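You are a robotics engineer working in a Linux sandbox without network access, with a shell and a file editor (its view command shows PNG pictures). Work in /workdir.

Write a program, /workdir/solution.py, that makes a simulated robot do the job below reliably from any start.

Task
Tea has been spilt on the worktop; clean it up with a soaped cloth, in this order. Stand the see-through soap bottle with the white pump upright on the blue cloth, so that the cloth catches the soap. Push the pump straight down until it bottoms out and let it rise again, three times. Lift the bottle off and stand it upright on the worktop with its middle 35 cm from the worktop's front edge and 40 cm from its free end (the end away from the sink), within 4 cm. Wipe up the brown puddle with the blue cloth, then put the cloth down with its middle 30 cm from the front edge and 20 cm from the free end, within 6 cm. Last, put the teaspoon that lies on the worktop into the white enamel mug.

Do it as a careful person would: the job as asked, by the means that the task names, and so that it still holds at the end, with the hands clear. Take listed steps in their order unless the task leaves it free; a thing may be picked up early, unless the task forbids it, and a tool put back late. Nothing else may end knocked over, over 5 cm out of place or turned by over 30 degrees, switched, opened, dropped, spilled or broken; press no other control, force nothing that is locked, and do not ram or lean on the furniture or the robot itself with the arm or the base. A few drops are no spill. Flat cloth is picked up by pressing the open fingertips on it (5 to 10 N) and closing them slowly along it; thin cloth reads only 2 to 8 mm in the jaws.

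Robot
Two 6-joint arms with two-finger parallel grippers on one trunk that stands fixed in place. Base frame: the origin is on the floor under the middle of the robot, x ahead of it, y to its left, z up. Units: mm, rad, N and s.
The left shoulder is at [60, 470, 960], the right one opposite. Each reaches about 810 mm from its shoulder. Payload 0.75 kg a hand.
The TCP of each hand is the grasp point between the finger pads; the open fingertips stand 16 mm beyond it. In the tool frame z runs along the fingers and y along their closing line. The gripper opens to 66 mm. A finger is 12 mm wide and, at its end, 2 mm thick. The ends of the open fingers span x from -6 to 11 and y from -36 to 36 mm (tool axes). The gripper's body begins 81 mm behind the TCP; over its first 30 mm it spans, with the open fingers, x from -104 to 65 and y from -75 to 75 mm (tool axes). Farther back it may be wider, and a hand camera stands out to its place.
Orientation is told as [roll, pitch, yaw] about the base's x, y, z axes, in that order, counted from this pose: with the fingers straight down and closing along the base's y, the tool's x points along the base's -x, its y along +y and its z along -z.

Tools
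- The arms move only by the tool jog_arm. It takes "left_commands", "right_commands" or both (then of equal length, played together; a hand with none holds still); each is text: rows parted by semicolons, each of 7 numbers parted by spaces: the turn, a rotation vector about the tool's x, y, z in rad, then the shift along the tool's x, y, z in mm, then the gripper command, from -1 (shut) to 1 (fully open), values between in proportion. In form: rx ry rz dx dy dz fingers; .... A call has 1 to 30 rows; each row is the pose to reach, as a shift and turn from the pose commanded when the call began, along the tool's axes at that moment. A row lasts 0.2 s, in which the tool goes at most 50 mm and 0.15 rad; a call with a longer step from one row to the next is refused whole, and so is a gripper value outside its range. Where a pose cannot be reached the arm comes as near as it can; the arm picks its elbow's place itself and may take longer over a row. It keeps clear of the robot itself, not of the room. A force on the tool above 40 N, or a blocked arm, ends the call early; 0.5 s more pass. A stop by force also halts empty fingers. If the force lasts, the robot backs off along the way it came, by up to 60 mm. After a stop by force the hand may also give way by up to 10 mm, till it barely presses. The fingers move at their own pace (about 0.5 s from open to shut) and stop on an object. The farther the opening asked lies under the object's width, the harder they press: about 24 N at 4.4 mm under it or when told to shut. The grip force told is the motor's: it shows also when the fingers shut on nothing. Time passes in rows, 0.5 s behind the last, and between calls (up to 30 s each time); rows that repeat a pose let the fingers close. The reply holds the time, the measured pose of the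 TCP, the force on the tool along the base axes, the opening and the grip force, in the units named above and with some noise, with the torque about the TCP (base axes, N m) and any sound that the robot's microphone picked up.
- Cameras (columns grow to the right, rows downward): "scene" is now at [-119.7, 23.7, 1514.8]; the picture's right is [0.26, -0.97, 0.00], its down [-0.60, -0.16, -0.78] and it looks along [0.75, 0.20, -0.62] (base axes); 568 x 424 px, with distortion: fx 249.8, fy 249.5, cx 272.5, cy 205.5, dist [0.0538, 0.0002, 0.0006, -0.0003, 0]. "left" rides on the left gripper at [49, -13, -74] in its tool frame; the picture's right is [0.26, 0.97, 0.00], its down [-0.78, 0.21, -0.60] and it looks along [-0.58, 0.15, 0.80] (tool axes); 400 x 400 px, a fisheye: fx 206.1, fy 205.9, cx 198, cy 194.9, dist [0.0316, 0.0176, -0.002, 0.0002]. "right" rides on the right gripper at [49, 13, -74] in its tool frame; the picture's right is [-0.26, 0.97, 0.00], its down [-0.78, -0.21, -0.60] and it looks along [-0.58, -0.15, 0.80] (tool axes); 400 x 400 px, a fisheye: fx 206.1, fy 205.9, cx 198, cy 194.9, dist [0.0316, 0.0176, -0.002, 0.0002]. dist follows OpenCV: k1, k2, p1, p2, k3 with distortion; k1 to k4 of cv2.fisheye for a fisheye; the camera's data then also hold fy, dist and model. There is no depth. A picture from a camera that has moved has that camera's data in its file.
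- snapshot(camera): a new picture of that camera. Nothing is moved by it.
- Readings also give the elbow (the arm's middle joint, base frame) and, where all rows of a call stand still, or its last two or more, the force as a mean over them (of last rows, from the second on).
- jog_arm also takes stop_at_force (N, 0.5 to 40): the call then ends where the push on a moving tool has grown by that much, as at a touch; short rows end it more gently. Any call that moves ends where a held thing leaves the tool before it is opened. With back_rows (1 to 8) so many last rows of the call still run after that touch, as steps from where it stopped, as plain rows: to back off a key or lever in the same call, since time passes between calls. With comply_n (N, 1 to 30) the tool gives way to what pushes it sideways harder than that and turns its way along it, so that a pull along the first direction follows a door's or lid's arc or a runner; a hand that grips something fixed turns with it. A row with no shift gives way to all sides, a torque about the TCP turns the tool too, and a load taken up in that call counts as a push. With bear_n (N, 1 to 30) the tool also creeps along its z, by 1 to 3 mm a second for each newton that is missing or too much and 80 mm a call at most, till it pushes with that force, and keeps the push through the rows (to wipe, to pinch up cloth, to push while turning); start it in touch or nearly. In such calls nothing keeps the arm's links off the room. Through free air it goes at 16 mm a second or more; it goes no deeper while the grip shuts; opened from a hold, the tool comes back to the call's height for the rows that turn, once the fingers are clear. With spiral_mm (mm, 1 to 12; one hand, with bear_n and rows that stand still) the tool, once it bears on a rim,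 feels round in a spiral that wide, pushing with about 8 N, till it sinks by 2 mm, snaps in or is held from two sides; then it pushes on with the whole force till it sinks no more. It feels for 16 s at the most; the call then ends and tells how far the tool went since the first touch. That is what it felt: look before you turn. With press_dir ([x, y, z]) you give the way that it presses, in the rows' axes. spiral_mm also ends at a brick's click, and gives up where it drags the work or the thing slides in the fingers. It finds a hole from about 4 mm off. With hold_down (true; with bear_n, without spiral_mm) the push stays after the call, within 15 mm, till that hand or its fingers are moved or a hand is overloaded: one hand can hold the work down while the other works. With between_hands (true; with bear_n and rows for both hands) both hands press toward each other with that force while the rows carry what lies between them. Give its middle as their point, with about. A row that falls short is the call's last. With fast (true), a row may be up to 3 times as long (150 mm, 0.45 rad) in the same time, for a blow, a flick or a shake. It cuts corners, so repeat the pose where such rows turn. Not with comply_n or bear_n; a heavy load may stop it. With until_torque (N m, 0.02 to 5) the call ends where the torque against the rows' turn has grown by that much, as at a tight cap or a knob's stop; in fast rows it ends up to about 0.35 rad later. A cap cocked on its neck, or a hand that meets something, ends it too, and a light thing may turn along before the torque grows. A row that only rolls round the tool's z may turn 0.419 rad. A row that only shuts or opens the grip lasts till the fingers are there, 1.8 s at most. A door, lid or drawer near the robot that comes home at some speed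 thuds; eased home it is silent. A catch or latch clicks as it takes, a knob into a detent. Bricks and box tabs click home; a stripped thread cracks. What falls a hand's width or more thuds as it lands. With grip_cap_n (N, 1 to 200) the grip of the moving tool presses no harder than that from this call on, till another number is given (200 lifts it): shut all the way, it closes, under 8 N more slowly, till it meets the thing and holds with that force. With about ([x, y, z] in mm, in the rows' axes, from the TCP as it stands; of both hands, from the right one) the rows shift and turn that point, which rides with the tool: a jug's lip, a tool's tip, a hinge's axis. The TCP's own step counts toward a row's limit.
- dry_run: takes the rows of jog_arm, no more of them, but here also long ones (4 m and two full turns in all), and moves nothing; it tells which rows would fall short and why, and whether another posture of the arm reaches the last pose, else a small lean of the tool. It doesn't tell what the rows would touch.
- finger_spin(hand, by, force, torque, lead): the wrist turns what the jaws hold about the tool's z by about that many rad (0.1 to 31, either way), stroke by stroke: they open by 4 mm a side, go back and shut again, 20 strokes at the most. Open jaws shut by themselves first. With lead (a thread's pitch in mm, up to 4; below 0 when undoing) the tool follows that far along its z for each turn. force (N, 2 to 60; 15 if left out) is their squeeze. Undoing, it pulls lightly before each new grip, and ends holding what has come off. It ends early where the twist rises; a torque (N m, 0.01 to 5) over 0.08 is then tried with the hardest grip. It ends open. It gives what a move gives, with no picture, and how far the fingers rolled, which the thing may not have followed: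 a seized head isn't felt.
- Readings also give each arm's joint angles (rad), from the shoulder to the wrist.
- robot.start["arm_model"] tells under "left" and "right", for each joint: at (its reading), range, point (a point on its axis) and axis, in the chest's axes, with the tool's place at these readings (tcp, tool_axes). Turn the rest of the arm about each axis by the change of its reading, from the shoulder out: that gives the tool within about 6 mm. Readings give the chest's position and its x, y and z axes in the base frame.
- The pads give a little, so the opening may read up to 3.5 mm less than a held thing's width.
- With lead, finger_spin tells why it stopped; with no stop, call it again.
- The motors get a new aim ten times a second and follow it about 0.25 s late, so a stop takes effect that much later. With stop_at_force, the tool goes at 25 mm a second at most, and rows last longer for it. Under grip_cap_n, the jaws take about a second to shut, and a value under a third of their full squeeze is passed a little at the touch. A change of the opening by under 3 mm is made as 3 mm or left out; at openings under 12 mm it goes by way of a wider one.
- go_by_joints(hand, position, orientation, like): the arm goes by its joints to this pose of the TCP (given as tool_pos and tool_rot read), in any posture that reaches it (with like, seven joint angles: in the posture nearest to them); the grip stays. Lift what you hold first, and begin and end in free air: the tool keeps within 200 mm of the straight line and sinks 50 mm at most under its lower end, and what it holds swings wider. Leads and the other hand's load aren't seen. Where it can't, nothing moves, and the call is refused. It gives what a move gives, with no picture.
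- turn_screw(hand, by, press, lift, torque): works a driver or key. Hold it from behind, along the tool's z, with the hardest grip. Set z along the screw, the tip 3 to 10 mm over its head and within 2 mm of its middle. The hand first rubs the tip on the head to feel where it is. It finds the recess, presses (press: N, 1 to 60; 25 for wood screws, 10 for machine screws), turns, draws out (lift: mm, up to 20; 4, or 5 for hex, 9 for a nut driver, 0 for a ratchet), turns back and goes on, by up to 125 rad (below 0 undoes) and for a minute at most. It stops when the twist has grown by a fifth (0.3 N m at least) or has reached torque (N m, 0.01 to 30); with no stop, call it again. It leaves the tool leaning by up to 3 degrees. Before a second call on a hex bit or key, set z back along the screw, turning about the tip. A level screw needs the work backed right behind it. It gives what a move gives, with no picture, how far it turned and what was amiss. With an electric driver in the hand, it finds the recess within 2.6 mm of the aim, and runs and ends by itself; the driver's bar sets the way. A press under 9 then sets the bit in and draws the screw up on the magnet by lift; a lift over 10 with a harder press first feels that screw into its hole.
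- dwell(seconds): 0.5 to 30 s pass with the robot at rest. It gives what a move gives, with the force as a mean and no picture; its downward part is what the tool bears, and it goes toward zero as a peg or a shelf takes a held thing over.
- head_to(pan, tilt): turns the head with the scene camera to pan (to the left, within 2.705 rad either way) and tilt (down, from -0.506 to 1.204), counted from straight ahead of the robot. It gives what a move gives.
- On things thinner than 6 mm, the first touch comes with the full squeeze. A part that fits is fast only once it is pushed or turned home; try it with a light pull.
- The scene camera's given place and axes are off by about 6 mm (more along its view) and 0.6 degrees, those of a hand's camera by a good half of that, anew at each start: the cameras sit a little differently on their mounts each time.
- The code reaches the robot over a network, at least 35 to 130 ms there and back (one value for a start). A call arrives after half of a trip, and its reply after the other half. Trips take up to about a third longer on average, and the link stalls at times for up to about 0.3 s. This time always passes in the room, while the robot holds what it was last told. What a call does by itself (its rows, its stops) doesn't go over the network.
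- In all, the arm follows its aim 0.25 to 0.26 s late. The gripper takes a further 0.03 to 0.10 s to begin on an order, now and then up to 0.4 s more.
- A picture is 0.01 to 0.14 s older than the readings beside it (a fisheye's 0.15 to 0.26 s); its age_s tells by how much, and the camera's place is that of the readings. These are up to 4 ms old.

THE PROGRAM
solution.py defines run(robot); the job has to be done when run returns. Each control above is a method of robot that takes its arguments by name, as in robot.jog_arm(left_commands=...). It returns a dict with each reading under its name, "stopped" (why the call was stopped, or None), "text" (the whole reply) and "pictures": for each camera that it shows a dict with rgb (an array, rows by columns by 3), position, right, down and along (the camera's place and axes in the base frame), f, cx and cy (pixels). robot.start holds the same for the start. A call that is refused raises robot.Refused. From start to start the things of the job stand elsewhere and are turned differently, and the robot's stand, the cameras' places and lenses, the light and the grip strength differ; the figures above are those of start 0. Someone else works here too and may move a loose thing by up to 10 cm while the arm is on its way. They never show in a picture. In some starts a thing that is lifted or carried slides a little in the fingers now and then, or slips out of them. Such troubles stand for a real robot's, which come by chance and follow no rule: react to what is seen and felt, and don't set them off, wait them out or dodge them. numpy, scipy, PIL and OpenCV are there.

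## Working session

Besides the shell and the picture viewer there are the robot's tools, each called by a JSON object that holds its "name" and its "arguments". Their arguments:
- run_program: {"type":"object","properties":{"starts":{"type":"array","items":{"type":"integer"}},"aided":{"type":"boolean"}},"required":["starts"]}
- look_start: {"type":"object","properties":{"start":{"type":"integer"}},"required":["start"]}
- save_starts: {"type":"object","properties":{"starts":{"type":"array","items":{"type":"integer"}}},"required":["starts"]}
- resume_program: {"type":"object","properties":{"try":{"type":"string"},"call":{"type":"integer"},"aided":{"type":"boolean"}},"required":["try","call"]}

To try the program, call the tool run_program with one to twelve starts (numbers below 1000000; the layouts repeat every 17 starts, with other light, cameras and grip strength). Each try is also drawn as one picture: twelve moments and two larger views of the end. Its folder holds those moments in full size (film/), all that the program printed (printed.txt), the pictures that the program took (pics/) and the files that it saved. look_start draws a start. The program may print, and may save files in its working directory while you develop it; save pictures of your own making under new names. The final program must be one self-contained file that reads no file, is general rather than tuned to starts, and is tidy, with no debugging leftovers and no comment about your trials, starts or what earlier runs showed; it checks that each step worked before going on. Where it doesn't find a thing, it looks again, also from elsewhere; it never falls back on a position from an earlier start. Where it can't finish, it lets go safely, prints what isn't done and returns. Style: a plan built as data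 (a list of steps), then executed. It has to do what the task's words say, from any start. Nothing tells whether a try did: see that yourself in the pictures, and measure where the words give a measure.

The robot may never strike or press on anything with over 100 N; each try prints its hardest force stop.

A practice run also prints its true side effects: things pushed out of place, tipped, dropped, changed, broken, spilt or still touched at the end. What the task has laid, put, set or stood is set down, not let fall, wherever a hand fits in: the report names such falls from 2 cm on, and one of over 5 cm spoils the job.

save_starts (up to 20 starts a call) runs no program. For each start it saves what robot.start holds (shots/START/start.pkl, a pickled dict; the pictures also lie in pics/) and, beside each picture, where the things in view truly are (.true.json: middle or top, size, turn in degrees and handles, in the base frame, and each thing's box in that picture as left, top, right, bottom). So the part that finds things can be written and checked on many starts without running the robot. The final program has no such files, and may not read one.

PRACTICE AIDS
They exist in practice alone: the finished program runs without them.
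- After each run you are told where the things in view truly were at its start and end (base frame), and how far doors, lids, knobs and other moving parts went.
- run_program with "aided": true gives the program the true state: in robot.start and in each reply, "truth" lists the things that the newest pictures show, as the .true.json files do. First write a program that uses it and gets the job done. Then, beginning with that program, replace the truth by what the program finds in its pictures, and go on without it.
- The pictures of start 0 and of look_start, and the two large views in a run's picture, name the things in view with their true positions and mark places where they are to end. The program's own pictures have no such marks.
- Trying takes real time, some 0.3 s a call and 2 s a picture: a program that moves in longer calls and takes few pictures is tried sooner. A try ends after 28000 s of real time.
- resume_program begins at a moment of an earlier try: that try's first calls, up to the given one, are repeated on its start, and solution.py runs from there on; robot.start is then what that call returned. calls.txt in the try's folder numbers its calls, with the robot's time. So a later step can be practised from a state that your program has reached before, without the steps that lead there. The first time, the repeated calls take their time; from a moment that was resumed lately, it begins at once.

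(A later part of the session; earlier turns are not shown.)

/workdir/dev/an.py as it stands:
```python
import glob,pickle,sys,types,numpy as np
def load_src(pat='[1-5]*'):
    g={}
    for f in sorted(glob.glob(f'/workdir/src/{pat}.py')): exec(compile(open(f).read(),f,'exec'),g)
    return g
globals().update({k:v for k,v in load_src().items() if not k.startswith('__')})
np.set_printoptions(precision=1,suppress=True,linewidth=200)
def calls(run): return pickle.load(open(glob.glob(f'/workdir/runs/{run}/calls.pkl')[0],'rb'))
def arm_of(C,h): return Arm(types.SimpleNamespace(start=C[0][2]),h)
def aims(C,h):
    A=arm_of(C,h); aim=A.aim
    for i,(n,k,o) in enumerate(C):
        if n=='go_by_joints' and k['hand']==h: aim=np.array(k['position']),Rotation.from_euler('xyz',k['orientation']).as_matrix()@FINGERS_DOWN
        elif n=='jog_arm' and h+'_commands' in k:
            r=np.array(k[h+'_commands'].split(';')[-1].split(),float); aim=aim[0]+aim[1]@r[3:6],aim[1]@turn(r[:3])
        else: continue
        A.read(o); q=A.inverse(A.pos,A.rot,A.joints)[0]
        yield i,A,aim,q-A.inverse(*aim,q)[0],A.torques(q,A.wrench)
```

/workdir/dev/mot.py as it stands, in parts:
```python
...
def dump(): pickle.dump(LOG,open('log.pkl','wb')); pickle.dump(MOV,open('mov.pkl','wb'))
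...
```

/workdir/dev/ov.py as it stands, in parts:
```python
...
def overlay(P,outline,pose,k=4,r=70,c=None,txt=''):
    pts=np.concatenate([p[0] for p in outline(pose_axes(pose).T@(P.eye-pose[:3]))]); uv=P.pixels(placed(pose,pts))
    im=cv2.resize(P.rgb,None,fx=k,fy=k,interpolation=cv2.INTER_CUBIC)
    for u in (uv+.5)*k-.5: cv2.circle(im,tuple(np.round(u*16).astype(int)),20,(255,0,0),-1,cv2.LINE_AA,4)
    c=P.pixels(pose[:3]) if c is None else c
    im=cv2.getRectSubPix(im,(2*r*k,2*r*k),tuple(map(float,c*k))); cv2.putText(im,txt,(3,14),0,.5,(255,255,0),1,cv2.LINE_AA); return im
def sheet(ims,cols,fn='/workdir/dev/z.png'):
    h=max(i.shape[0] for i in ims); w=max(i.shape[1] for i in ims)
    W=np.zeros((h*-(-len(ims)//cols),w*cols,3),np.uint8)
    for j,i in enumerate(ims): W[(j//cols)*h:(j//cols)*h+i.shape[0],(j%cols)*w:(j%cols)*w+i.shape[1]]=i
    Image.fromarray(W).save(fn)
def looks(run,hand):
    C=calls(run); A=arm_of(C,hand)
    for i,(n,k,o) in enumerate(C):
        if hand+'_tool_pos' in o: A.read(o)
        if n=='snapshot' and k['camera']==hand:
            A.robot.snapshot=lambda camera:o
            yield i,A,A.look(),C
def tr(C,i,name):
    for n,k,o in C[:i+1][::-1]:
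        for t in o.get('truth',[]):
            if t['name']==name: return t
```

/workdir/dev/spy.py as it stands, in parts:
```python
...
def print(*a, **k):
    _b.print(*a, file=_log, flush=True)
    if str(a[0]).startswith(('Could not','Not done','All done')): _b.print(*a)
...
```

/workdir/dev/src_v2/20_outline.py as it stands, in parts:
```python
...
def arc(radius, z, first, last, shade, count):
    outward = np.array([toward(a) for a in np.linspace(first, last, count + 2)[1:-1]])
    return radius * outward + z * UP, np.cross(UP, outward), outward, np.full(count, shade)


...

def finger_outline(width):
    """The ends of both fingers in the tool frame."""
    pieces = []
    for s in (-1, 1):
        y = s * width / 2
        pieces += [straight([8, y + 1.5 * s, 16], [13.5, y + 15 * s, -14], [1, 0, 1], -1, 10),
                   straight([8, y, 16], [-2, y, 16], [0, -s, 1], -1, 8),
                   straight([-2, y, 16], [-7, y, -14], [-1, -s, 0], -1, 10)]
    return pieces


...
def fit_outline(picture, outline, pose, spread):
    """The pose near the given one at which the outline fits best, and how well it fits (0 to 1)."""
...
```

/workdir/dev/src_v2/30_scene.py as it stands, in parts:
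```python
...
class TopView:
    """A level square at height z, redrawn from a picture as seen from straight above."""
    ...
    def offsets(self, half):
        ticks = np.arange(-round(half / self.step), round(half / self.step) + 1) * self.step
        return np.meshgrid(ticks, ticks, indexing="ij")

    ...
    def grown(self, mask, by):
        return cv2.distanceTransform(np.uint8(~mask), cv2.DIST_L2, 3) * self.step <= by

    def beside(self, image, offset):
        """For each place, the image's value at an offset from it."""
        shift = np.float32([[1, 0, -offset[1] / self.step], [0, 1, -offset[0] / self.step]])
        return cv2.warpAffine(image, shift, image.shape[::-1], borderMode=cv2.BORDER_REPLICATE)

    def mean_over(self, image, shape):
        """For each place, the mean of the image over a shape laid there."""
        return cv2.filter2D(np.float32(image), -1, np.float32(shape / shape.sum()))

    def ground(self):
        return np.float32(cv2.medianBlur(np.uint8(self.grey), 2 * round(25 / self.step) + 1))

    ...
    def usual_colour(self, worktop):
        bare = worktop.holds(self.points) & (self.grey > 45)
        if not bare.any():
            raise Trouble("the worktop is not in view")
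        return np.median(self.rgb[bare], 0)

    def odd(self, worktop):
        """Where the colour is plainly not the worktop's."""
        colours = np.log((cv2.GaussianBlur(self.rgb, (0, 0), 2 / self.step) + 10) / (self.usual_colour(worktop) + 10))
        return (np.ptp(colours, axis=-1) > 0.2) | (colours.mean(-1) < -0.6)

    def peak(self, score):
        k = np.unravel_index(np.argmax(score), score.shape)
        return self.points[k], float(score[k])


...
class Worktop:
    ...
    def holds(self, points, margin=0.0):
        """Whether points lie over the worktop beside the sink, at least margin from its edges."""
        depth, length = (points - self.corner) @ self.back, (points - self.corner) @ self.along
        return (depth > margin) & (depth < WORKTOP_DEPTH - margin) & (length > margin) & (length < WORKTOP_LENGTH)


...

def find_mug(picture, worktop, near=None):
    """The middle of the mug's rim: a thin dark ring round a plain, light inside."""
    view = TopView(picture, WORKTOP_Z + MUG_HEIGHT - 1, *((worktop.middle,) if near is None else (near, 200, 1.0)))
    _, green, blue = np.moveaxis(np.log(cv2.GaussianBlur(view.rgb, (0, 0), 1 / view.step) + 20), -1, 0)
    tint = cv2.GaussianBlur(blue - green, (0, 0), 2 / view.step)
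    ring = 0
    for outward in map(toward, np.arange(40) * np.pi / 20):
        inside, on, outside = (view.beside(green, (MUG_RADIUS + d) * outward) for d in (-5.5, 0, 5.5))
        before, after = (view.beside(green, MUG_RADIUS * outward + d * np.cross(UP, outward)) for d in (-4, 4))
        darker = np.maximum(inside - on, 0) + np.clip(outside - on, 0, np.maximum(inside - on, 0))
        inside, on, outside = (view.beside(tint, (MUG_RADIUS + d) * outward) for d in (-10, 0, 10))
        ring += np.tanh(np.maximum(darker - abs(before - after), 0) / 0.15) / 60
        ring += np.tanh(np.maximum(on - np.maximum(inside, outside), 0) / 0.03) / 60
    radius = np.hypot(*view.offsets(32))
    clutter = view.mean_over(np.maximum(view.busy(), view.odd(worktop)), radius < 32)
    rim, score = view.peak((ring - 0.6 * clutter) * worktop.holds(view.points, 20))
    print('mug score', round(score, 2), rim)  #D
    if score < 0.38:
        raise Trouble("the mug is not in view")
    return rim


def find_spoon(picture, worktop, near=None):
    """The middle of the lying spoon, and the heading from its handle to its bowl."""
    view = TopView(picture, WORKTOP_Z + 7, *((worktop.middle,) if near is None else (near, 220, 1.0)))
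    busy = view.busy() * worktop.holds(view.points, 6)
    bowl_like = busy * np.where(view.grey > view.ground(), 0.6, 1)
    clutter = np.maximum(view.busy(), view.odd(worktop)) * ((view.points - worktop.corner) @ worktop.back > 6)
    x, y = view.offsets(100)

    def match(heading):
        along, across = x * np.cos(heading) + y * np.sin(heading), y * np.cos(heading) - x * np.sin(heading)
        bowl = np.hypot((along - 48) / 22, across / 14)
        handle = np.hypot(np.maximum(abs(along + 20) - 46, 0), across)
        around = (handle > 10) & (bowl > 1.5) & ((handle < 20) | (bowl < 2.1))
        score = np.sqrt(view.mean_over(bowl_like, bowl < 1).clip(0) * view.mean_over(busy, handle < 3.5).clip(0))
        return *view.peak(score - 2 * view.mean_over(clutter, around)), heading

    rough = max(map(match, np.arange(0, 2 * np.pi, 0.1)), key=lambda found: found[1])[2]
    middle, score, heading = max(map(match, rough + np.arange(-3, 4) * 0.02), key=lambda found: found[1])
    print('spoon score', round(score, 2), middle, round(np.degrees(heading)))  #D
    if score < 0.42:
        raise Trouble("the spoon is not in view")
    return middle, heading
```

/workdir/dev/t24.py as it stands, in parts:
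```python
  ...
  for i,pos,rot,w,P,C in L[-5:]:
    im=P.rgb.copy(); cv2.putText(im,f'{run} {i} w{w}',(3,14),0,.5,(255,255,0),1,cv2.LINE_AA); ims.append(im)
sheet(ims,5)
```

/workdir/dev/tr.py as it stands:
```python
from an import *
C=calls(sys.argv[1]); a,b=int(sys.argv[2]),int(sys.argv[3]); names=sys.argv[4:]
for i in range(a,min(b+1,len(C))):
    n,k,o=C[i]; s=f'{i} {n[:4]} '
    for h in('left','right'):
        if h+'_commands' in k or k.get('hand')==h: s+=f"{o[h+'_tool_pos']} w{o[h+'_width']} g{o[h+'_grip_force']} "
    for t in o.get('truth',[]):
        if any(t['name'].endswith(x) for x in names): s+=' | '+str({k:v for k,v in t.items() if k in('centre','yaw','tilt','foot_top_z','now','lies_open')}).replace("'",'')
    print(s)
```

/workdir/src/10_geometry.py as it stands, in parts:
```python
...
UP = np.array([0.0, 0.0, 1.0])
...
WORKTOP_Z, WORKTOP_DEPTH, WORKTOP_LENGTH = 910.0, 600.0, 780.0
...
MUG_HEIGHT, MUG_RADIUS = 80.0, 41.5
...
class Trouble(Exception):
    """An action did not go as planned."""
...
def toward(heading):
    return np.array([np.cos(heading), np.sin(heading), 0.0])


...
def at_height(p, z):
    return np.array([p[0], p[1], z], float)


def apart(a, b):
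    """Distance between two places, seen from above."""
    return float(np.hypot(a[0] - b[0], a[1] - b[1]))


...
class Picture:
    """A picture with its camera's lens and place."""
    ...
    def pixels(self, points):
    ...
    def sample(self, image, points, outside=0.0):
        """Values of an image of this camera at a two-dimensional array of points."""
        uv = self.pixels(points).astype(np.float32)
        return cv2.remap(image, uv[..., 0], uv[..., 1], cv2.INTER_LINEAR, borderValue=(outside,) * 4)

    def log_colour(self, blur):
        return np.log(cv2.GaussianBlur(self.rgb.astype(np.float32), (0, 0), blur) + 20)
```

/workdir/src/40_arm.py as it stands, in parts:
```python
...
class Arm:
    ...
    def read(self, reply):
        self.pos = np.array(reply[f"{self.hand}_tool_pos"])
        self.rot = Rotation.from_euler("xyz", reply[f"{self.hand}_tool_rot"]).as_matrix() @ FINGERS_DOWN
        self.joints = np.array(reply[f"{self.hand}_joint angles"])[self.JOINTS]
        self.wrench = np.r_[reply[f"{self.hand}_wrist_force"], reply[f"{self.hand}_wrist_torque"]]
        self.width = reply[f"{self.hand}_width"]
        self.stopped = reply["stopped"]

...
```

```bash
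cd /workdir/dev && cat > t28.py <<'E'
from ov import *
import io,contextlib
ims=[]
for a in sys.argv[1:]:
  run,idx=a.split(':'); idx=[int(i) for i in idx.split(',')]
  with contextlib.redirect_stdout(io.StringIO()): L=[(i,A.width,P) for i,A,P,C in looks(run,'right')]
  print(run,[i for i,_,_ in L])
  for k in idx:
    i,w,P=L[k]
    im=P.rgb.copy(); cv2.putText(im,f'{run} {i} w{w}',(3,14),0,.5,(255,255,0),1,cv2.LINE_AA); ims.append(im)
sheet(ims,5)
E
python t28.py 014_start4:3,4,7,-3,-1 014_start7:3,4,5,6,8 014_start8:2,3,4,5,6; python tr.py 014_start4 20 31 teaspoon;  python tr.py 014_start7 20 31 teaspoon
```

```text
014_start4 [8, 10, 17, 19, 28, 37, 39, 47, 62, 64, 71, 74, 76, 84]
014_start7 [8, 10, 17, 19, 28, 37, 39, 46, 48, 55, 57, 64, 66]
014_start8 [8, 10, 17, 21, 23, 32, 39, 46, 53, 60, 67]
20 jog_ [342.2, -61.7, 940.9] w25.9 g0.1  | {centre: [346.0, -85.0, 917.0], yaw: -80.0, tilt: 13, foot_top_z: [907.0, 928.0]}
21 jog_ [342.7, -61.9, 937.9] w25.9 g0.1  | {centre: [346.0, -85.0, 917.0], yaw: -80.0, tilt: 13, foot_top_z: [907.0, 928.0]}
22 jog_ [342.9, -62.0, 936.1] w25.9 g0.0  | {centre: [346.0, -85.0, 917.0], yaw: -80.0, tilt: 13, foot_top_z: [907.0, 928.0]}
23 jog_ [342.9, -62.4, 931.6] w25.9 g0.0  | {centre: [346.0, -85.0, 917.0], yaw: -80.0, tilt: 13, foot_top_z: [907.0, 928.0]}
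24 jog_ [343.7, -61.8, 930.0] w25.9 g0.0  | {centre: [346.0, -85.0, 917.0], yaw: -80.0, tilt: 13, foot_top_z: [907.0, 928.0]}
25 jog_ [343.5, -62.6, 926.4] w25.9 g0.0  | {centre: [346.0, -85.0, 917.0], yaw: -80.0, tilt: 13, foot_top_z: [907.0, 928.0]}
26 jog_ [343.7, -62.6, 926.3] w26.3 g0.9  | {centre: [346.0, -85.0, 917.0], yaw: -80.0, tilt: 13, foot_top_z: [907.0, 928.0]}
27 jog_ [342.7, -63.2, 926.0] w6.3 g25.5  | {centre: [346.0, -86.0, 917.0], yaw: -83.0, tilt: 11, foot_top_z: [907.0, 928.0]}
28 snap  | {centre: [346.0, -86.0, 917.0], yaw: -83.0, tilt: 11, foot_top_z: [907.0, 928.0]}
29 jog_ [342.5, -63.4, 991.4] w0.0 g20.1  | {centre: [336.0, -81.0, 917.0], yaw: -82.0, tilt: 18, foot_top_z: [906.0, 929.0]}
30 jog_ [342.5, -63.5, 991.3] w65.9 g0.1  | {centre: [336.0, -81.0, 917.0], yaw: -82.0, tilt: 18, foot_top_z: [906.0, 929.0]}
31 jog_ [321.8, -82.0, 1084.6] w65.9 g0.0  | {centre: [336.0, -81.0, 917.0], yaw: -82.0, tilt: 18, foot_top_z: [906.0, 929.0]}
20 jog_ [328.6, -4.5, 936.6] w26.0 g0.1  | {centre: [324.0, -31.0, 917.0], yaw: -100.0, tilt: 13, foot_top_z: [907.0, 928.0]}
21 jog_ [329.2, -3.8, 934.0] w26.0 g0.0  | {centre: [324.0, -31.0, 917.0], yaw: -100.0, tilt: 13, foot_top_z: [907.0, 928.0]}
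22 jog_ [329.3, -3.3, 931.9] w26.0 g0.0  | {centre: [324.0, -31.0, 917.0], yaw: -100.0, tilt: 13, foot_top_z: [907.0, 928.0]}
23 jog_ [329.7, -4.1, 926.3] w26.0 g0.2  | {centre: [324.0, -31.0, 917.0], yaw: -100.0, tilt: 13, foot_top_z: [907.0, 928.0]}
24 jog_ [330.0, -3.8, 924.3] w26.0 g0.0  | {centre: [324.0, -31.0, 917.0], yaw: -100.0, tilt: 13, foot_top_z: [907.0, 928.0]}
25 jog_ [329.9, -4.0, 923.2] w26.2 g0.2  | {centre: [324.0, -31.0, 917.0], yaw: -100.0, tilt: 13, foot_top_z: [907.0, 928.0]}
26 jog_ [330.1, -4.0, 923.2] w26.4 g1.1  | {centre: [324.0, -31.0, 917.0], yaw: -100.0, tilt: 13, foot_top_z: [907.0, 928.0]}
27 jog_ [328.2, -2.6, 923.1] w6.6 g31.9  | {centre: [322.0, -30.0, 917.0], yaw: -100.0, tilt: 14, foot_top_z: [906.0, 928.0]}
28 snap  | {centre: [322.0, -30.0, 917.0], yaw: -100.0, tilt: 14, foot_top_z: [906.0, 928.0]}
29 jog_ [314.0, -32.4, 1031.9] w0.0 g24.5  | {centre: [317.0, -24.0, 917.0], yaw: -110.0, tilt: 0, foot_top_z: [910.0, 924.0]}
30 jog_ [314.2, -32.5, 1032.3] w66.0 g0.1  | {centre: [317.0, -24.0, 917.0], yaw: -110.0, tilt: 0, foot_top_z: [910.0, 924.0]}
31 jog_ [280.0, -85.1, 1130.2] w66.0 g0.2  | {centre: [317.0, -24.0, 917.0], yaw: -110.0, tilt: 0, foot_top_z: [910.0, 924.0]}
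```

View /workdir/dev/z.png

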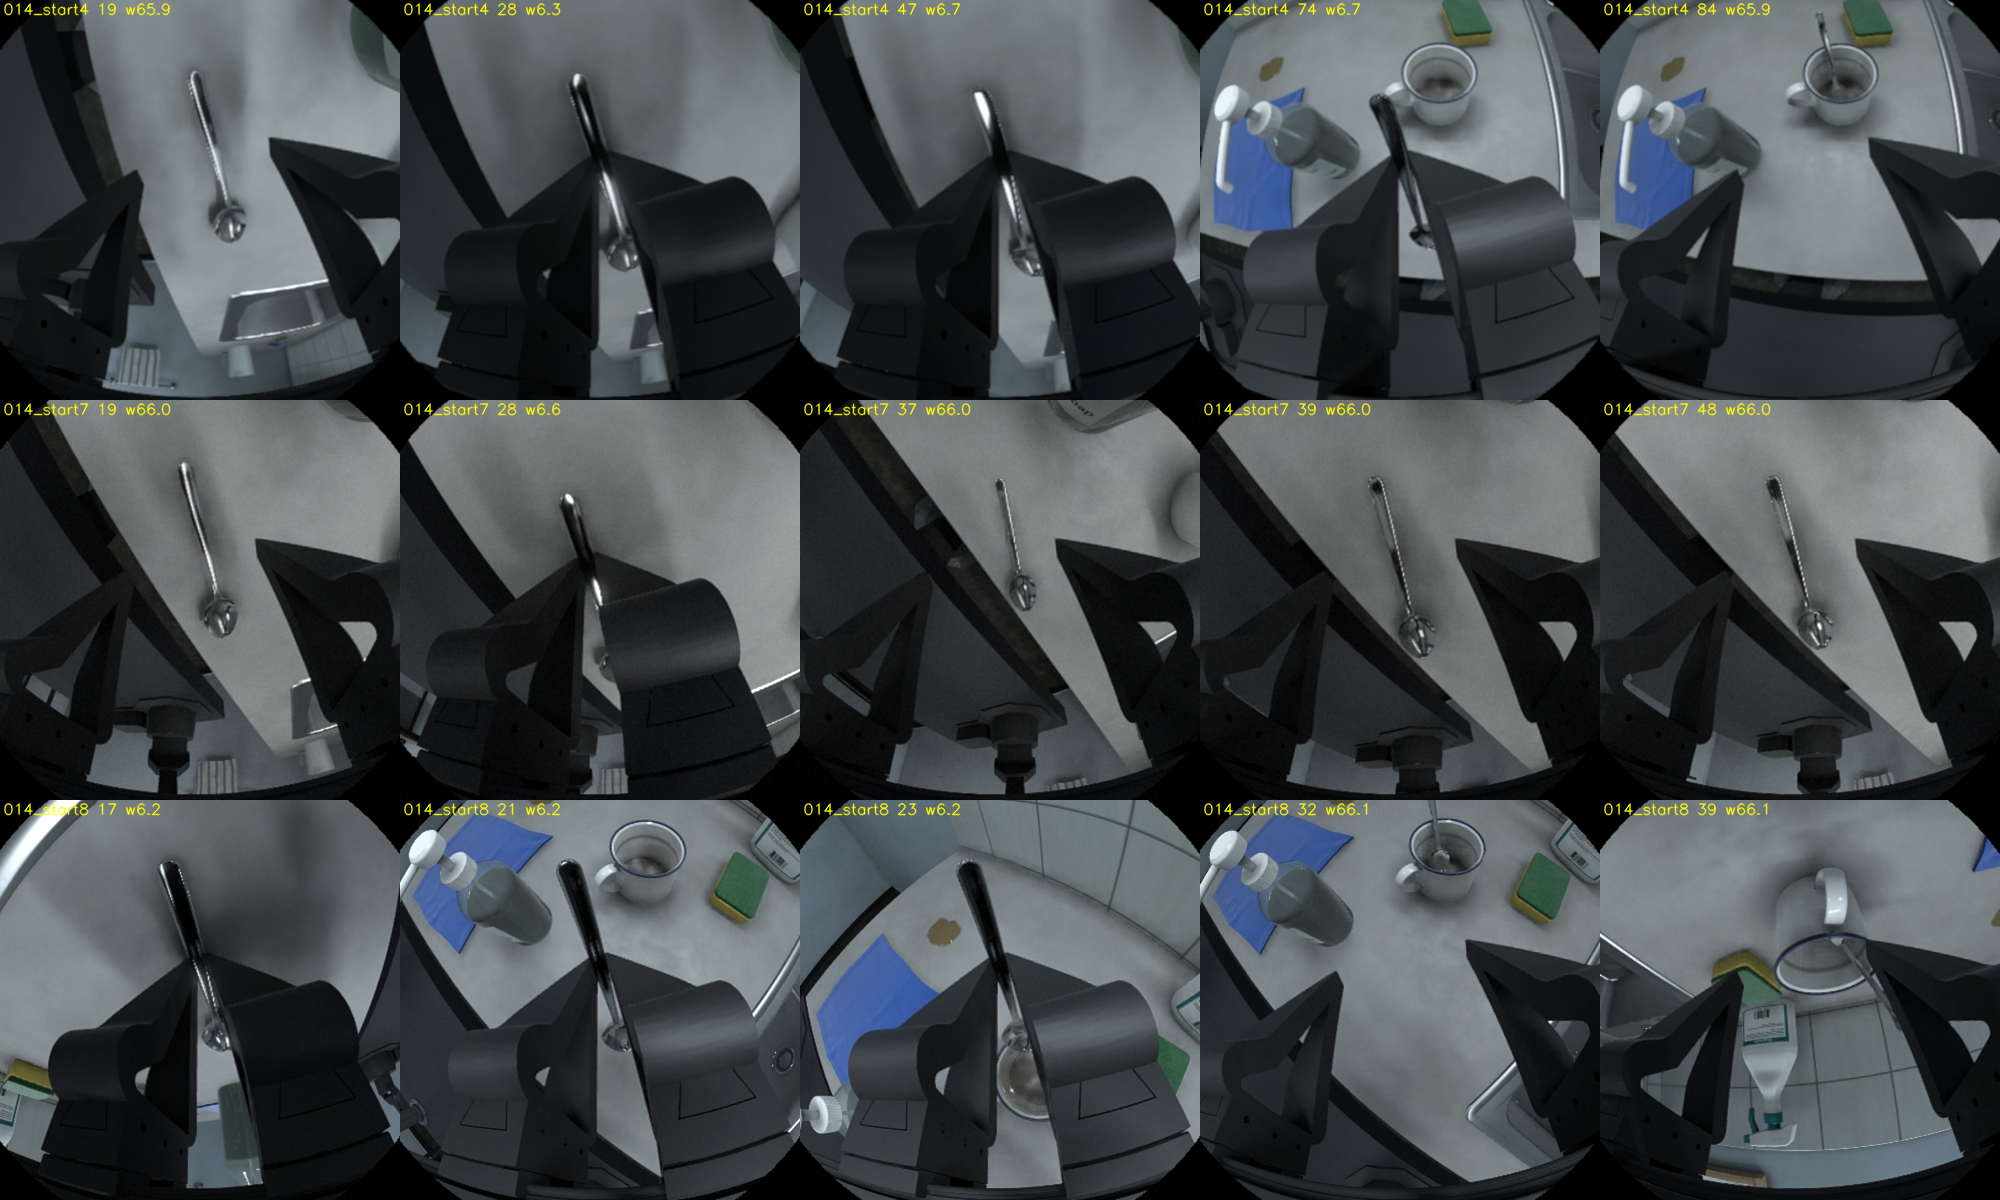

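```bash
cd /workdir && python - <<'E'
p='src/30_scene.py'; s=open(p).read()
s=s.replace('''    busy = view.busy() * worktop.holds(view.points, 6)
    bowl_like = busy * np.where(view.grey > view.ground(), 0.6, 1)
    clutter = np.maximum(view.busy(), view.odd(worktop)) * ((view.points - worktop.corner) @ worktop.back > 6)
''','''    shown = (view.points - worktop.corner) @ worktop.back > 6
    if near is not None:        # leave out the wide, dark parts: the fingers and what lies beyond the edge
        dark = view.grey < 0.5 * view.usual_colour(worktop).mean()
        shown &= ~view.grown(~view.grown(~dark, 14), 19)
    busy = view.busy() * shown * worktop.holds(view.points, 6)
    bowl_like = busy * np.where(view.grey > view.ground(), 0.6, 1)
    clutter = np.maximum(view.busy(), view.odd(worktop)) * shown
''')
open(p,'w').write(s)
E
cd dev && cat > t29.py <<'E'
# near-mode spoon and mug finders on all recorded right-hand looks
from ov import *
import io,contextlib,re,an
G=an.load_src()
def quiet(f,*a,**k):
    b=io.StringIO()
    with contextlib.redirect_stdout(b):
        try: r=f(*a,**k)
        except Exception as e: r=None
    return r,b.getvalue()
for run in sys.argv[1:]:
  with contextlib.redirect_stdout(io.StringIO()): L=[(i,A.pos.copy(),A.rot.copy(),A.width,P,C) for i,A,P,C in looks(run,'right')]
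  if not L: continue
  C=L[0][-1]; W=None
  for n,k,o in C:
    if n=='snapshot' and k['camera']=='scene': W=quiet(G['Worktop'],Picture(o['pictures']['scene']))[0]; break
  out=[]
  for i,pos,rot,w,P,C in L:
    t=tr(C,i,'teaspoon'); c=np.array(t['centre'])
    if w>60 and c[2]<925 and rot[2,2]<-.8 and apart(pos,c)<170 and pos[2]<1060:
        r,txt=quiet(G['find_spoon'],P,W,near=c); m=re.search(r'score (\S+) \[\s*(\S+)\s+(\S+).*\] (\S+)',txt)
        out.append(f"{float(m[1]):.2f}"+(f"(!{apart(c,[float(m[2]),float(m[3])]):.0f},{(float(m[4])-t['yaw']+180)%360-180:.0f})" if apart(c,[float(m[2]),float(m[3])])>22 or abs((float(m[4])-t['yaw']+180)%360-180)>9 else ''))
    elif abs(rot[2,2]+np.cos(.7))<.03 and rot[2,0]>0:
        c=at_height(tr(C,i,'enamel mug')['centre'],989); r,txt=quiet(G['find_mug'],P,W,near=c); m=re.search(r'score (\S+) \[\s*(\S+)\s+(\S+)',txt)
        out.append(f"M{m[1]}({apart(c,[float(m[2]),float(m[3])]):.0f})")
  print(run,*out)
E
python t29.py 013_start{0,2,3,4,5,7,11,13} 014_start{4,7,11,13,16,12,8}
```

```text
013_start0 0.68 0.68 M0.48(5) M0.32(194)
013_start2 0.84 0.80 M0.92(3) M0.7(2)
013_start3 0.84 0.75 M0.76(25) M0.68(25)
013_start4 0.83 0.61 M0.49(5) M0.4(14)
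013_start5 0.80 0.71 M0.46(37) M0.29(110)
013_start7 0.85 0.78 0.84 0.76 0.84 0.79 M0.89(24) M0.86(24)
013_start11 0.82 0.75 M0.51(12) M0.8(12)
013_start13 0.71 0.63 M0.99(21) M0.91(22)
014_start4 0.73 0.57 0.77 0.69 0.81 0.71 0.78 0.68 M0.76(15) M0.59(15)
014_start7 0.78 0.39(!148,-165) 0.68 0.56 0.67 0.43 0.66 0.45 0.65 0.45 0.63 0.48
014_start11 0.82 0.76 M0.74(13) M0.68(13)
014_start13 0.83 0.78 0.84 0.75 0.67 0.73 0.68 0.36(!150,83) 0.67 0.34(!216,77) 0.68 0.34(!147,83)
014_start16 0.74 0.68 0.81 0.38(!36,-45) 0.69 0.64 M0.55(20) M0.47(21)
014_start12 0.69 0.61 M0.97(16) M0.81(16)
014_start8 0.83 0.71 M0.52(34) M0.38(37)
```

```bash
cd /workdir/dev && cat > t30.py <<'E'
from ov import *
import io,contextlib
ims=[];ims2=[]
for run in ['013_start%d'%s for s in (0,2,3,4,5,7,11,13)]:
  with contextlib.redirect_stdout(io.StringIO()): L=[(i,A.pos.copy(),A.rot.copy(),A.width,P,C) for i,A,P,C in looks(run,'right')]
  i=L[-3][0]; C=L[0][-1]; c=at_height(tr(C,L[-4][0],'enamel mug')['centre'],989)
  P=Picture(C[i+1][2]['pictures']['scene']); u=P.pixels(c)
  ims.append(cv2.resize(cv2.getRectSubPix(P.rgb,(80,80),tuple(map(float,u))),None,fx=3,fy=3,interpolation=cv2.INTER_CUBIC))
  P=L[-1][4]; u=P.pixels(c)
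  ims2.append(cv2.resize(cv2.getRectSubPix(P.rgb,(120,120),tuple(map(float,u))),None,fx=2,fy=2,interpolation=cv2.INTER_CUBIC))
sheet(ims+ims2,8)
E
python t30.py
```

```text
(no output)
```

View /workdir/dev/z.png

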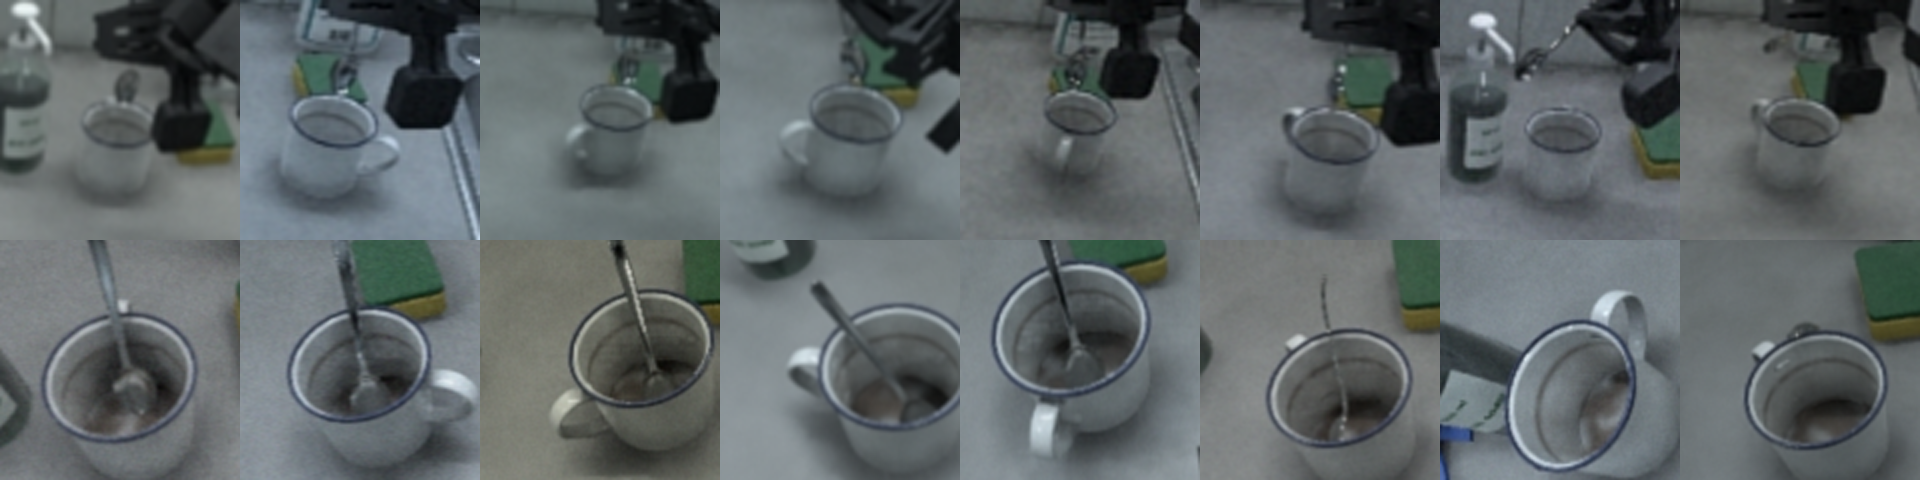

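```bash
cd /workdir && python - <<'E'
p='src/20_outline.py'; s=open(p).read()
s=s.replace('''def finger_outline(width):''','''def rim_outline(eye):
    """Both edges of the mug's dark rim, about its middle."""
    return [arc(MUG_RADIUS + d, 0, 0, 2 * np.pi, -np.sign(d), 48) for d in (-1.8, 1.8)]


def finger_outline(width):''')
open(p,'w').write(s)
p='src/30_scene.py'; s=open(p).read()
s=s.replace("    rim, score = view.peak((ring - 0.6 * clutter) * worktop.holds(view.points, 20))","    rim, score = view.peak((ring - 0.6 * clutter * (near is None)) * worktop.holds(view.points, 20))")
open(p,'w').write(s)
E
cd dev && cat > t31.py <<'E'
from ov import *
import io,contextlib,re,an
G=an.load_src()
def quiet(f,*a,**k):
    b=io.StringIO()
    with contextlib.redirect_stdout(b):
        try: r=f(*a,**k)
        except Exception as e: r=None
    return r,b.getvalue()
ims=[]
for run in sys.argv[1:]:
  with contextlib.redirect_stdout(io.StringIO()): L=[(i,A.pos.copy(),A.rot.copy(),A.width,P,C) for i,A,P,C in looks(run,'right')]
  if not L: continue
  C=L[0][-1]; W=None
  for n,k,o in C:
    if n=='snapshot' and k['camera']=='scene': W=quiet(G['Worktop'],Picture(o['pictures']['scene']))[0]; break
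  out=[]
  for i,pos,rot,w,P,C in L:
    if abs(rot[2,2]+np.cos(.7))<.03 and rot[2,0]>0:
        t=tr(C,i,'enamel mug'); c=at_height(t['centre'],989)-16*toward(np.radians(t['yaw'])); r,txt=quiet(G['find_mug'],P,W,near=c); m=re.search(r'score (\S+) \[\s*(\S+)\s+(\S+)',txt)
        r=np.array([float(m[2]),float(m[3]),989])
        p,f=fit_outline(P,rim_outline,np.r_[r,0,0,0],[10,10,10,.05,.05,0])
        out.append(f"M{m[1]} {(r-c)[:2].round()} fit {f:.2f} {(p[:3]-c).round()} {np.degrees(p[3:5]).round()} |")
        ims.append(overlay(P,rim_outline,p,k=2,r=55,txt=f'{run[2:]} {f:.2f}'))
  print(run,*out)
sheet(ims,9)
E
python t31.py 013_start{0,2,3,4,5,7,11,13} 014_start{4,11,16,12,8}
```

```text
013_start0 M0.63 [11.  4.] fit 0.36 [ 6.  6. -4.] [ 8. -5.] | M0.6 [12.  3.] fit 0.36 [ 8.  7. -6.] [ 7. -9.] |
013_start2 M1.11 [ -4. -13.] fit 0.50 [ -4. -13.   0.] [-2.  0.] | M0.97 [ -4. -14.] fit 0.49 [ -4. -14.  -0.] [-2.  0.] |
013_start3 M0.99 [ -0. -10.] fit 0.46 [ -2. -11.   3.] [-0. -0.] | M0.95 [-0. -9.] fit 0.49 [ -2. -12.   4.] [0. 0.] |
013_start4 M0.59 [ 1. 11.] fit 0.21 [ -2.  17. -30.] [-6.  4.] | M0.58 [4. 7.] fit 0.26 [  6.  16. -19.] [-1. -1.] |
013_start5 M0.58 [20. 16.] fit 0.47 [-4.  6. 20.] [-2. -4.] | M0.55 [16. 13.] fit 0.28 [ 17.  13. -13.] [-2. -2.] |
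013_start7 M1.06 [-7. -4.] fit 0.39 [  2.   4. -16.] [ 4. -4.] | M1.06 [-6. -4.] fit 0.28 [ 14.   6. -35.] [ 2. -6.] |
013_start11 M0.65 [11.  8.] fit 0.48 [-5.  2. 13.] [ 1. -3.] | M0.97 [ 3. -0.] fit 0.54 [ 1. -5.  6.] [-0. -1.] |
013_start13 M1.2 [-7.  1.] fit 0.56 [-5.  2. -4.] [ 0. -1.] | M1.12 [-8.  0.] fit 0.53 [-5.  2. -4.] [ 0. -1.] |
014_start4 M0.93 [-1.  1.] fit 0.48 [-7.  2.  7.] [-1. -0.] | M0.83 [-0.  2.] fit 0.32 [  8.  -3. -17.] [-5. -6.] |
014_start11 M0.89 [2. 0.] fit 0.57 [-3. -5.  7.] [ 0. -1.] | M0.88 [3. 1.] fit 0.40 [  4.   6. -10.] [ 6. -2.] |
014_start16 M0.66 [8. 6.] fit 0.57 [-2. -6. 12.] [ 2. -1.] | M0.67 [4. 7.] fit 0.37 [ 3.  4. -4.] [9. 2.] |
014_start12 M1.18 [-3.  0.] fit 0.51 [-2.  1. -1.] [ 1. -2.] | M1.07 [-3.  0.] fit 0.36 [  4.  14. -20.] [ 5. -9.] |
014_start8 M0.64 [14. 22.] fit 0.27 [ 12.  13. -18.] [-2.  6.] | M0.56 [17. 22.] fit 0.40 [ 4. 14.  4.] [ 7. -8.] |
```

View /workdir/dev/z.png

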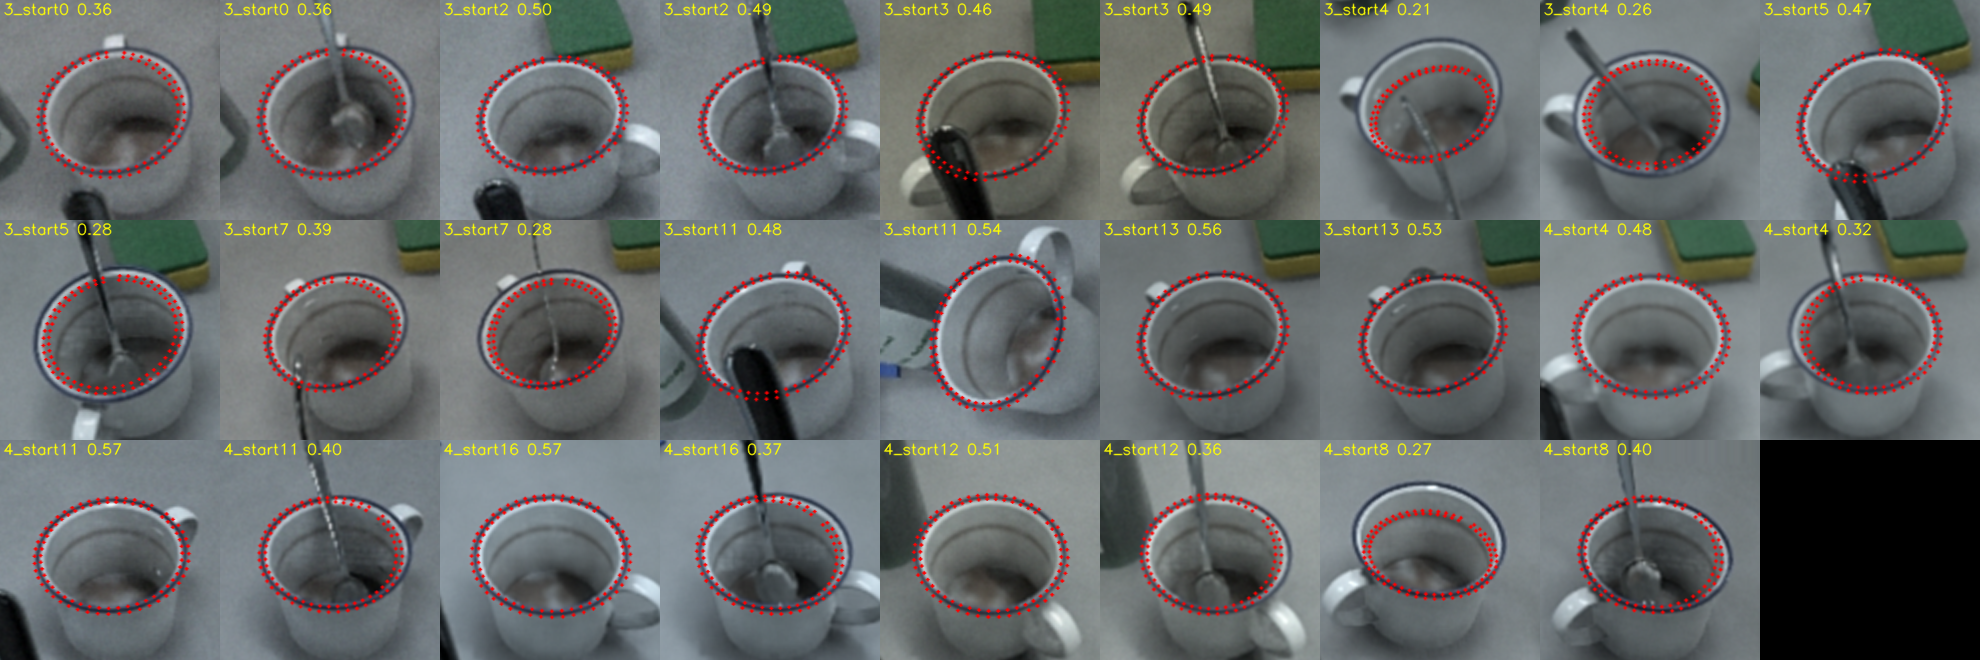

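```bash
cd /workdir && cp dev/src_v2/20_outline.py src/20_outline.py && python - <<'E'
p='src/30_scene.py'; s=open(p).read()
a=s.index('def find_mug('); b=s.index('def find_spoon(')
s=s[:a]+'''def rings(view):
    """For each place, how much it looks like the middle of the mug's thin, dark blue rim."""
    _, green, blue = np.moveaxis(np.log(cv2.GaussianBlur(view.rgb, (0, 0), 1 / view.step) + 20), -1, 0)
    tint = cv2.GaussianBlur(blue - green, (0, 0), 2 / view.step)
    score = 0
    for outward in map(toward, np.arange(40) * np.pi / 20):
        inside, on, outside = (view.beside(green, (MUG_RADIUS + d) * outward) for d in (-5.5, 0, 5.5))
        before, after = (view.beside(green, MUG_RADIUS * outward + d * np.cross(UP, outward)) for d in (-4, 4))
        darker = np.maximum(inside - on, 0) + np.clip(outside - on, 0, np.maximum(inside - on, 0))
        inside, on, outside = (view.beside(tint, (MUG_RADIUS + d) * outward) for d in (-10, 0, 10))
        score += np.tanh(np.maximum(darker - abs(before - after), 0) / 0.15) / 60
        score += np.tanh(np.maximum(on - np.maximum(inside, outside), 0) / 0.03) / 60
    return score


def find_mug(picture, worktop):
    """The middle of the mug's rim: a ring round a plain, light inside."""
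    view = TopView(picture, WORKTOP_Z + MUG_HEIGHT, worktop.middle)
    radius = np.hypot(*view.offsets(32))
    clutter = view.mean_over(np.maximum(view.busy(), view.odd(worktop)), radius < 32)
    rim, score = view.peak((rings(view) - 0.6 * clutter) * worktop.holds(view.points, 20))
    print('mug score', round(score, 2), rim)  #D
    if score < 0.38:
        raise Trouble("the mug is not in view")
    return rim


def see_mug(picture, near):
    """The middle of the rim in a picture from close by, where its size tells how far off it is."""
    views = (TopView(picture, near[2] + higher, near, 180, 1.0) for higher in range(-28, 29, 4))
    rim, score = max((view.peak(rings(view)) for view in views), key=lambda found: found[1])
    print('rim score', round(score, 2), rim)  #D
    if score < 0.6:
        raise Trouble("the mug is not where it was expected")
    return rim


'''+s[b:]
open(p,'w').write(s)
E
cd dev && python - <<'E'
s=open('t31.py').read()
a=s.index("        t=tr(C,i,'enamel mug')"); b=s.index("  print(run,*out)")
s=s[:a]+'''        t=tr(C,i,'enamel mug'); c=at_height(t['centre'],990)-16*toward(np.radians(t['yaw'])); t0=time.time(); r,txt=quiet(G['see_mug'],P,c); m=re.search(r'score (\\S+)',txt)
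        ins=G['inside_of_mug'](P,r)
        out.append(f"M{m[1]} {(r-c).round()} |")
        if w>60: out.append(str([round(float(np.mean(abs(ins-last)>k)),3) for k in (.1,.15,.2,.3)]))
        last=ins; k=np.hypot(*np.mgrid[-33:34,-33:34])<33; im=np.zeros((67,67)); im[k]=ins; ims.append(np.dstack([cv2.resize(np.uint8(np.clip(im*150+128,0,255)),None,fx=2,fy=2)]*3))
'''+s[b:]
s=s.replace('import io,','import time,io,').replace('sheet(ims,9)','sheet(ims,14)')
open('t31.py','w').write(s)
E
time python t31.py 013_start{0,2,3,4,5,7,11,13} 014_start{4,11,16,12,8}
```

```text
013_start0 M1.13 [-5. -1. 16.] | M1.05 [-5. -2. 16.] | [0.506, 0.333, 0.251, 0.154]
013_start2 M1.1 [ -4. -13.   0.] | M0.96 [ -6. -14.   0.] | [0.508, 0.307, 0.191, 0.105]
013_start3 M1.0 [  0. -10.   0.] | M1.02 [ -3. -11.   4.] | [0.464, 0.328, 0.237, 0.142]
013_start4 M1.07 [-11.  -7.  20.] | M1.06 [-12.  -5.  20.] | [0.44, 0.273, 0.161, 0.058]
013_start5 M1.03 [-8.  5. 24.] | M1.03 [-10.   6.  24.] | [0.457, 0.265, 0.151, 0.076]
013_start7 M1.1 [-10.  -5.   4.] | M1.07 [-7. -4.  0.] | [0.156, 0.066, 0.033, 0.019]
013_start11 M1.06 [-8.  0. 16.] | M1.2 [ 0. -6.  8.] | [0.719, 0.592, 0.458, 0.262]
013_start13 M1.19 [-6.  1. -4.] | M1.14 [-6.  1. -4.] | [0.303, 0.206, 0.157, 0.08]
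014_start4 M1.11 [-8.  2.  8.] | M0.97 [-9.  2.  8.] | [0.369, 0.155, 0.085, 0.04]
014_start11 M1.23 [-4. -6.  8.] | M1.1 [-4. -6.  8.] | [0.323, 0.123, 0.034, 0.002]
014_start16 M1.15 [-4. -8. 16.] | M1.06 [-3. -6. 12.] | [0.421, 0.189, 0.098, 0.057]
014_start12 M1.18 [-5. -2.  4.] | M1.07 [-4.  0.  0.] | [0.297, 0.153, 0.085, 0.04]
014_start8 M1.22 [-9. -1. 24.] | M1.1 [-12.  -1.  28.] | [0.485, 0.258, 0.111, 0.049]
real	1m40.178s
user	1m42.292s
sys	0m19.860s
```

View /workdir/dev/z.png

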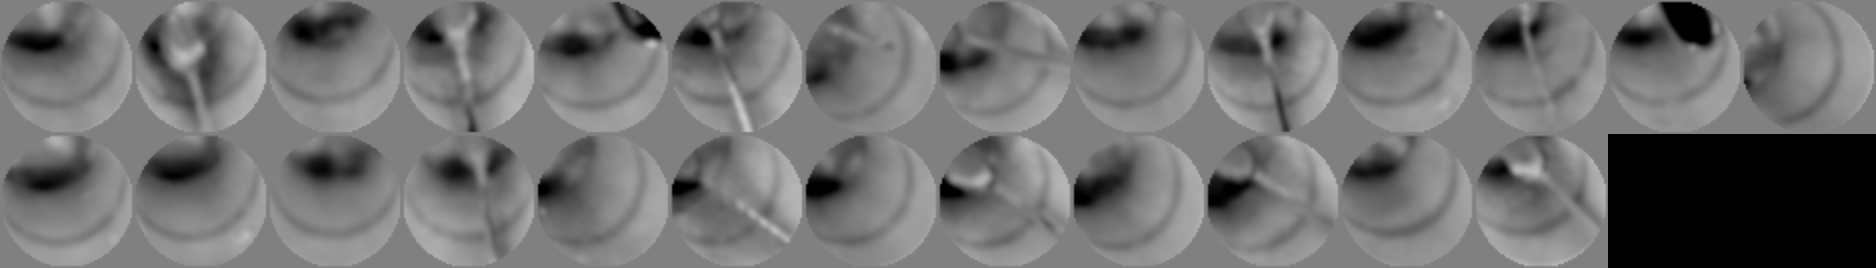

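```bash
cd /workdir && sed -i 's/for higher in range(-28, 29, 4))/for higher in range(-20, 41, 4))/' src/30_scene.py && cd dev && cat > t32.py <<'E'
from ov import *
import io,contextlib,re,an,os
G=an.load_src()
def data():
  D=[]
  for run in sys.argv[1:]:
    with contextlib.redirect_stdout(io.StringIO()):
      L=[(i,A.pos.copy(),A.rot.copy(),A.width,P,C) for i,A,P,C in looks(run,'right')]
      for i,pos,rot,w,P,C in L:
        if abs(rot[2,2]+np.cos(.7))<.03 and rot[2,0]>0:
            t=tr(C,i,'enamel mug'); c=at_height(t['centre'],990)-16*toward(np.radians(t['yaw'])); s=tr(C,i,'teaspoon')['centre']
            o=C[i][2]['pictures']['right']; D.append((run,i,w,dict(o),P.eye-np.array(o['position']),G['see_mug'](P,c),w>60 and apart(s,c)<50 and s[2]>950))
  return D
D=pickle.load(open('mugs.pkl','rb')) if os.path.exists('mugs.pkl') else []
if len(sys.argv)>1: D+=data(); pickle.dump(D,open('mugs.pkl','wb'))
def line(P,rim,kind):
    img=P.log_colour(0.7).mean(-1); best=0
    along,across=np.meshgrid(np.arange(4,34,.75),np.arange(-16,16.1,.75),indexing='ij')
    for a in np.arange(0,2*np.pi,.07):
        s=P.sample(img,rim+along[...,None]*toward(a)+across[...,None]*toward(a+np.pi/2))
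        if kind==0:
            l,c=np.abs(np.gradient(s,.75)); e=np.maximum(c-1.5*l,0); v=np.mean(e/(e+.03),0)[2:-2].max()
        elif kind==1:
            b=s-ndimage.gaussian_filter1d(s,3,axis=1); v=abs(np.median(b,0))[3:-3].max()
        else:
            b=s-ndimage.gaussian_filter1d(s,3,axis=1); v=np.percentile(abs(b),25,axis=0)[3:-3].max()
        best=max(best,v)
    return best
for kind in range(3):
    R={True:[],False:[]}
    for run,i,w,o,sh,rim,has in D:
        if w<60 and run in('013_start3','013_start4','013_start11','013_start5'): continue
        R[bool(has)].append(round(float(line(Picture(o,sh),rim,kind)),3))
    print(kind,'with',sorted(R[True]),'\n  without',sorted(R[False]))
E
time python t32.py 013_start{0,2,3,4,5,7,11,13} 014_start{4,11,16,12,8}
```

```text
0 with [0.581, 0.584, 0.593, 0.652, 0.667, 0.699, 0.701, 0.719, 0.782, 0.845, 0.869] 
  without [0.379, 0.39, 0.452, 0.496, 0.498, 0.504, 0.518, 0.551, 0.553, 0.61, 0.647]
1 with [0.088, 0.094, 0.097, 0.104, 0.109, 0.148, 0.162, 0.191, 0.207, 0.251, 0.31] 
  without [0.034, 0.038, 0.038, 0.043, 0.049, 0.049, 0.057, 0.065, 0.073, 0.081, 0.086]
2 with [0.064, 0.07, 0.081, 0.081, 0.085, 0.086, 0.09, 0.118, 0.177, 0.227, 0.241] 
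  without [0.019, 0.026, 0.027, 0.029, 0.03, 0.03, 0.031, 0.039, 0.046, 0.051, 0.064]
real	1m22.080s
user	1m47.000s
sys	0m16.327s
```

```bash
cd /workdir/dev && python - <<'E'
s=open('t32.py').read()
a=s.index('def line(')
s=s[:a]+'''def line(P,rim,kind):
    img=P.log_colour(0.7).mean(-1); best=0
    lo,hi,pc,sg=kind
    along,across=np.meshgrid(np.arange(lo,hi,1.),np.arange(-28,28.1,.75),indexing='ij')
    for a in np.arange(0,2*np.pi,.04):
        s=P.sample(img,rim+along[...,None]*toward(a)+across[...,None]*toward(a+np.pi/2))
        b=s-ndimage.gaussian_filter1d(s,sg,axis=1); v=np.percentile(abs(b),pc,axis=0)[6:-6].max()
        best=max(best,v)
    return best
for kind in [(0,58,35,3),(0,65,30,3),(0,65,30,5),(0,58,20,4),(-10,65,30,4),(0,70,40,4)]:
    R={True:[],False:[]}
    for run,i,w,o,sh,rim,has in D:
        if w<60 and run in('013_start3','013_start4','013_start11','013_start5'): continue
        R[bool(has)].append(round(float(line(Picture(o,sh),rim,kind)),3))
    print(kind,'with',sorted(R[True]),'\\n  without',sorted(R[False]))
'''
open('t32.py','w').write(s)
E
time python t32.py
```

```text
(0, 58, 35, 3) with [0.048, 0.048, 0.054, 0.061, 0.065, 0.068, 0.098, 0.102, 0.134, 0.189, 0.214] 
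  without [0.024, 0.03, 0.03, 0.035, 0.038, 0.039, 0.039, 0.04, 0.04, 0.047, 0.047]
(0, 65, 30, 3) with [0.027, 0.048, 0.052, 0.052, 0.053, 0.059, 0.095, 0.096, 0.129, 0.188, 0.198] 
  without [0.024, 0.028, 0.028, 0.028, 0.029, 0.03, 0.033, 0.036, 0.037, 0.039, 0.044]
(0, 65, 30, 5) with [0.037, 0.074, 0.076, 0.081, 0.082, 0.087, 0.138, 0.163, 0.172, 0.243, 0.3] 
  without [0.044, 0.048, 0.052, 0.055, 0.056, 0.058, 0.06, 0.063, 0.064, 0.067, 0.082]
(0, 58, 20, 4) with [0.021, 0.047, 0.05, 0.051, 0.053, 0.059, 0.098, 0.111, 0.139, 0.203, 0.246] 
  without [0.019, 0.026, 0.029, 0.032, 0.035, 0.036, 0.037, 0.038, 0.042, 0.045, 0.052]
(-10, 65, 30, 4) with [0.038, 0.062, 0.063, 0.064, 0.064, 0.067, 0.115, 0.13, 0.137, 0.207, 0.248] 
  without [0.031, 0.035, 0.037, 0.038, 0.039, 0.041, 0.041, 0.043, 0.047, 0.048, 0.049]
(0, 70, 40, 4) with [0.055, 0.082, 0.085, 0.089, 0.101, 0.124, 0.13, 0.14, 0.184, 0.237, 0.284] 
  without [0.042, 0.05, 0.051, 0.051, 0.053, 0.057, 0.059, 0.064, 0.064, 0.072, 0.16]
real	0m11.631s
user	0m11.576s
sys	0m0.162s
```

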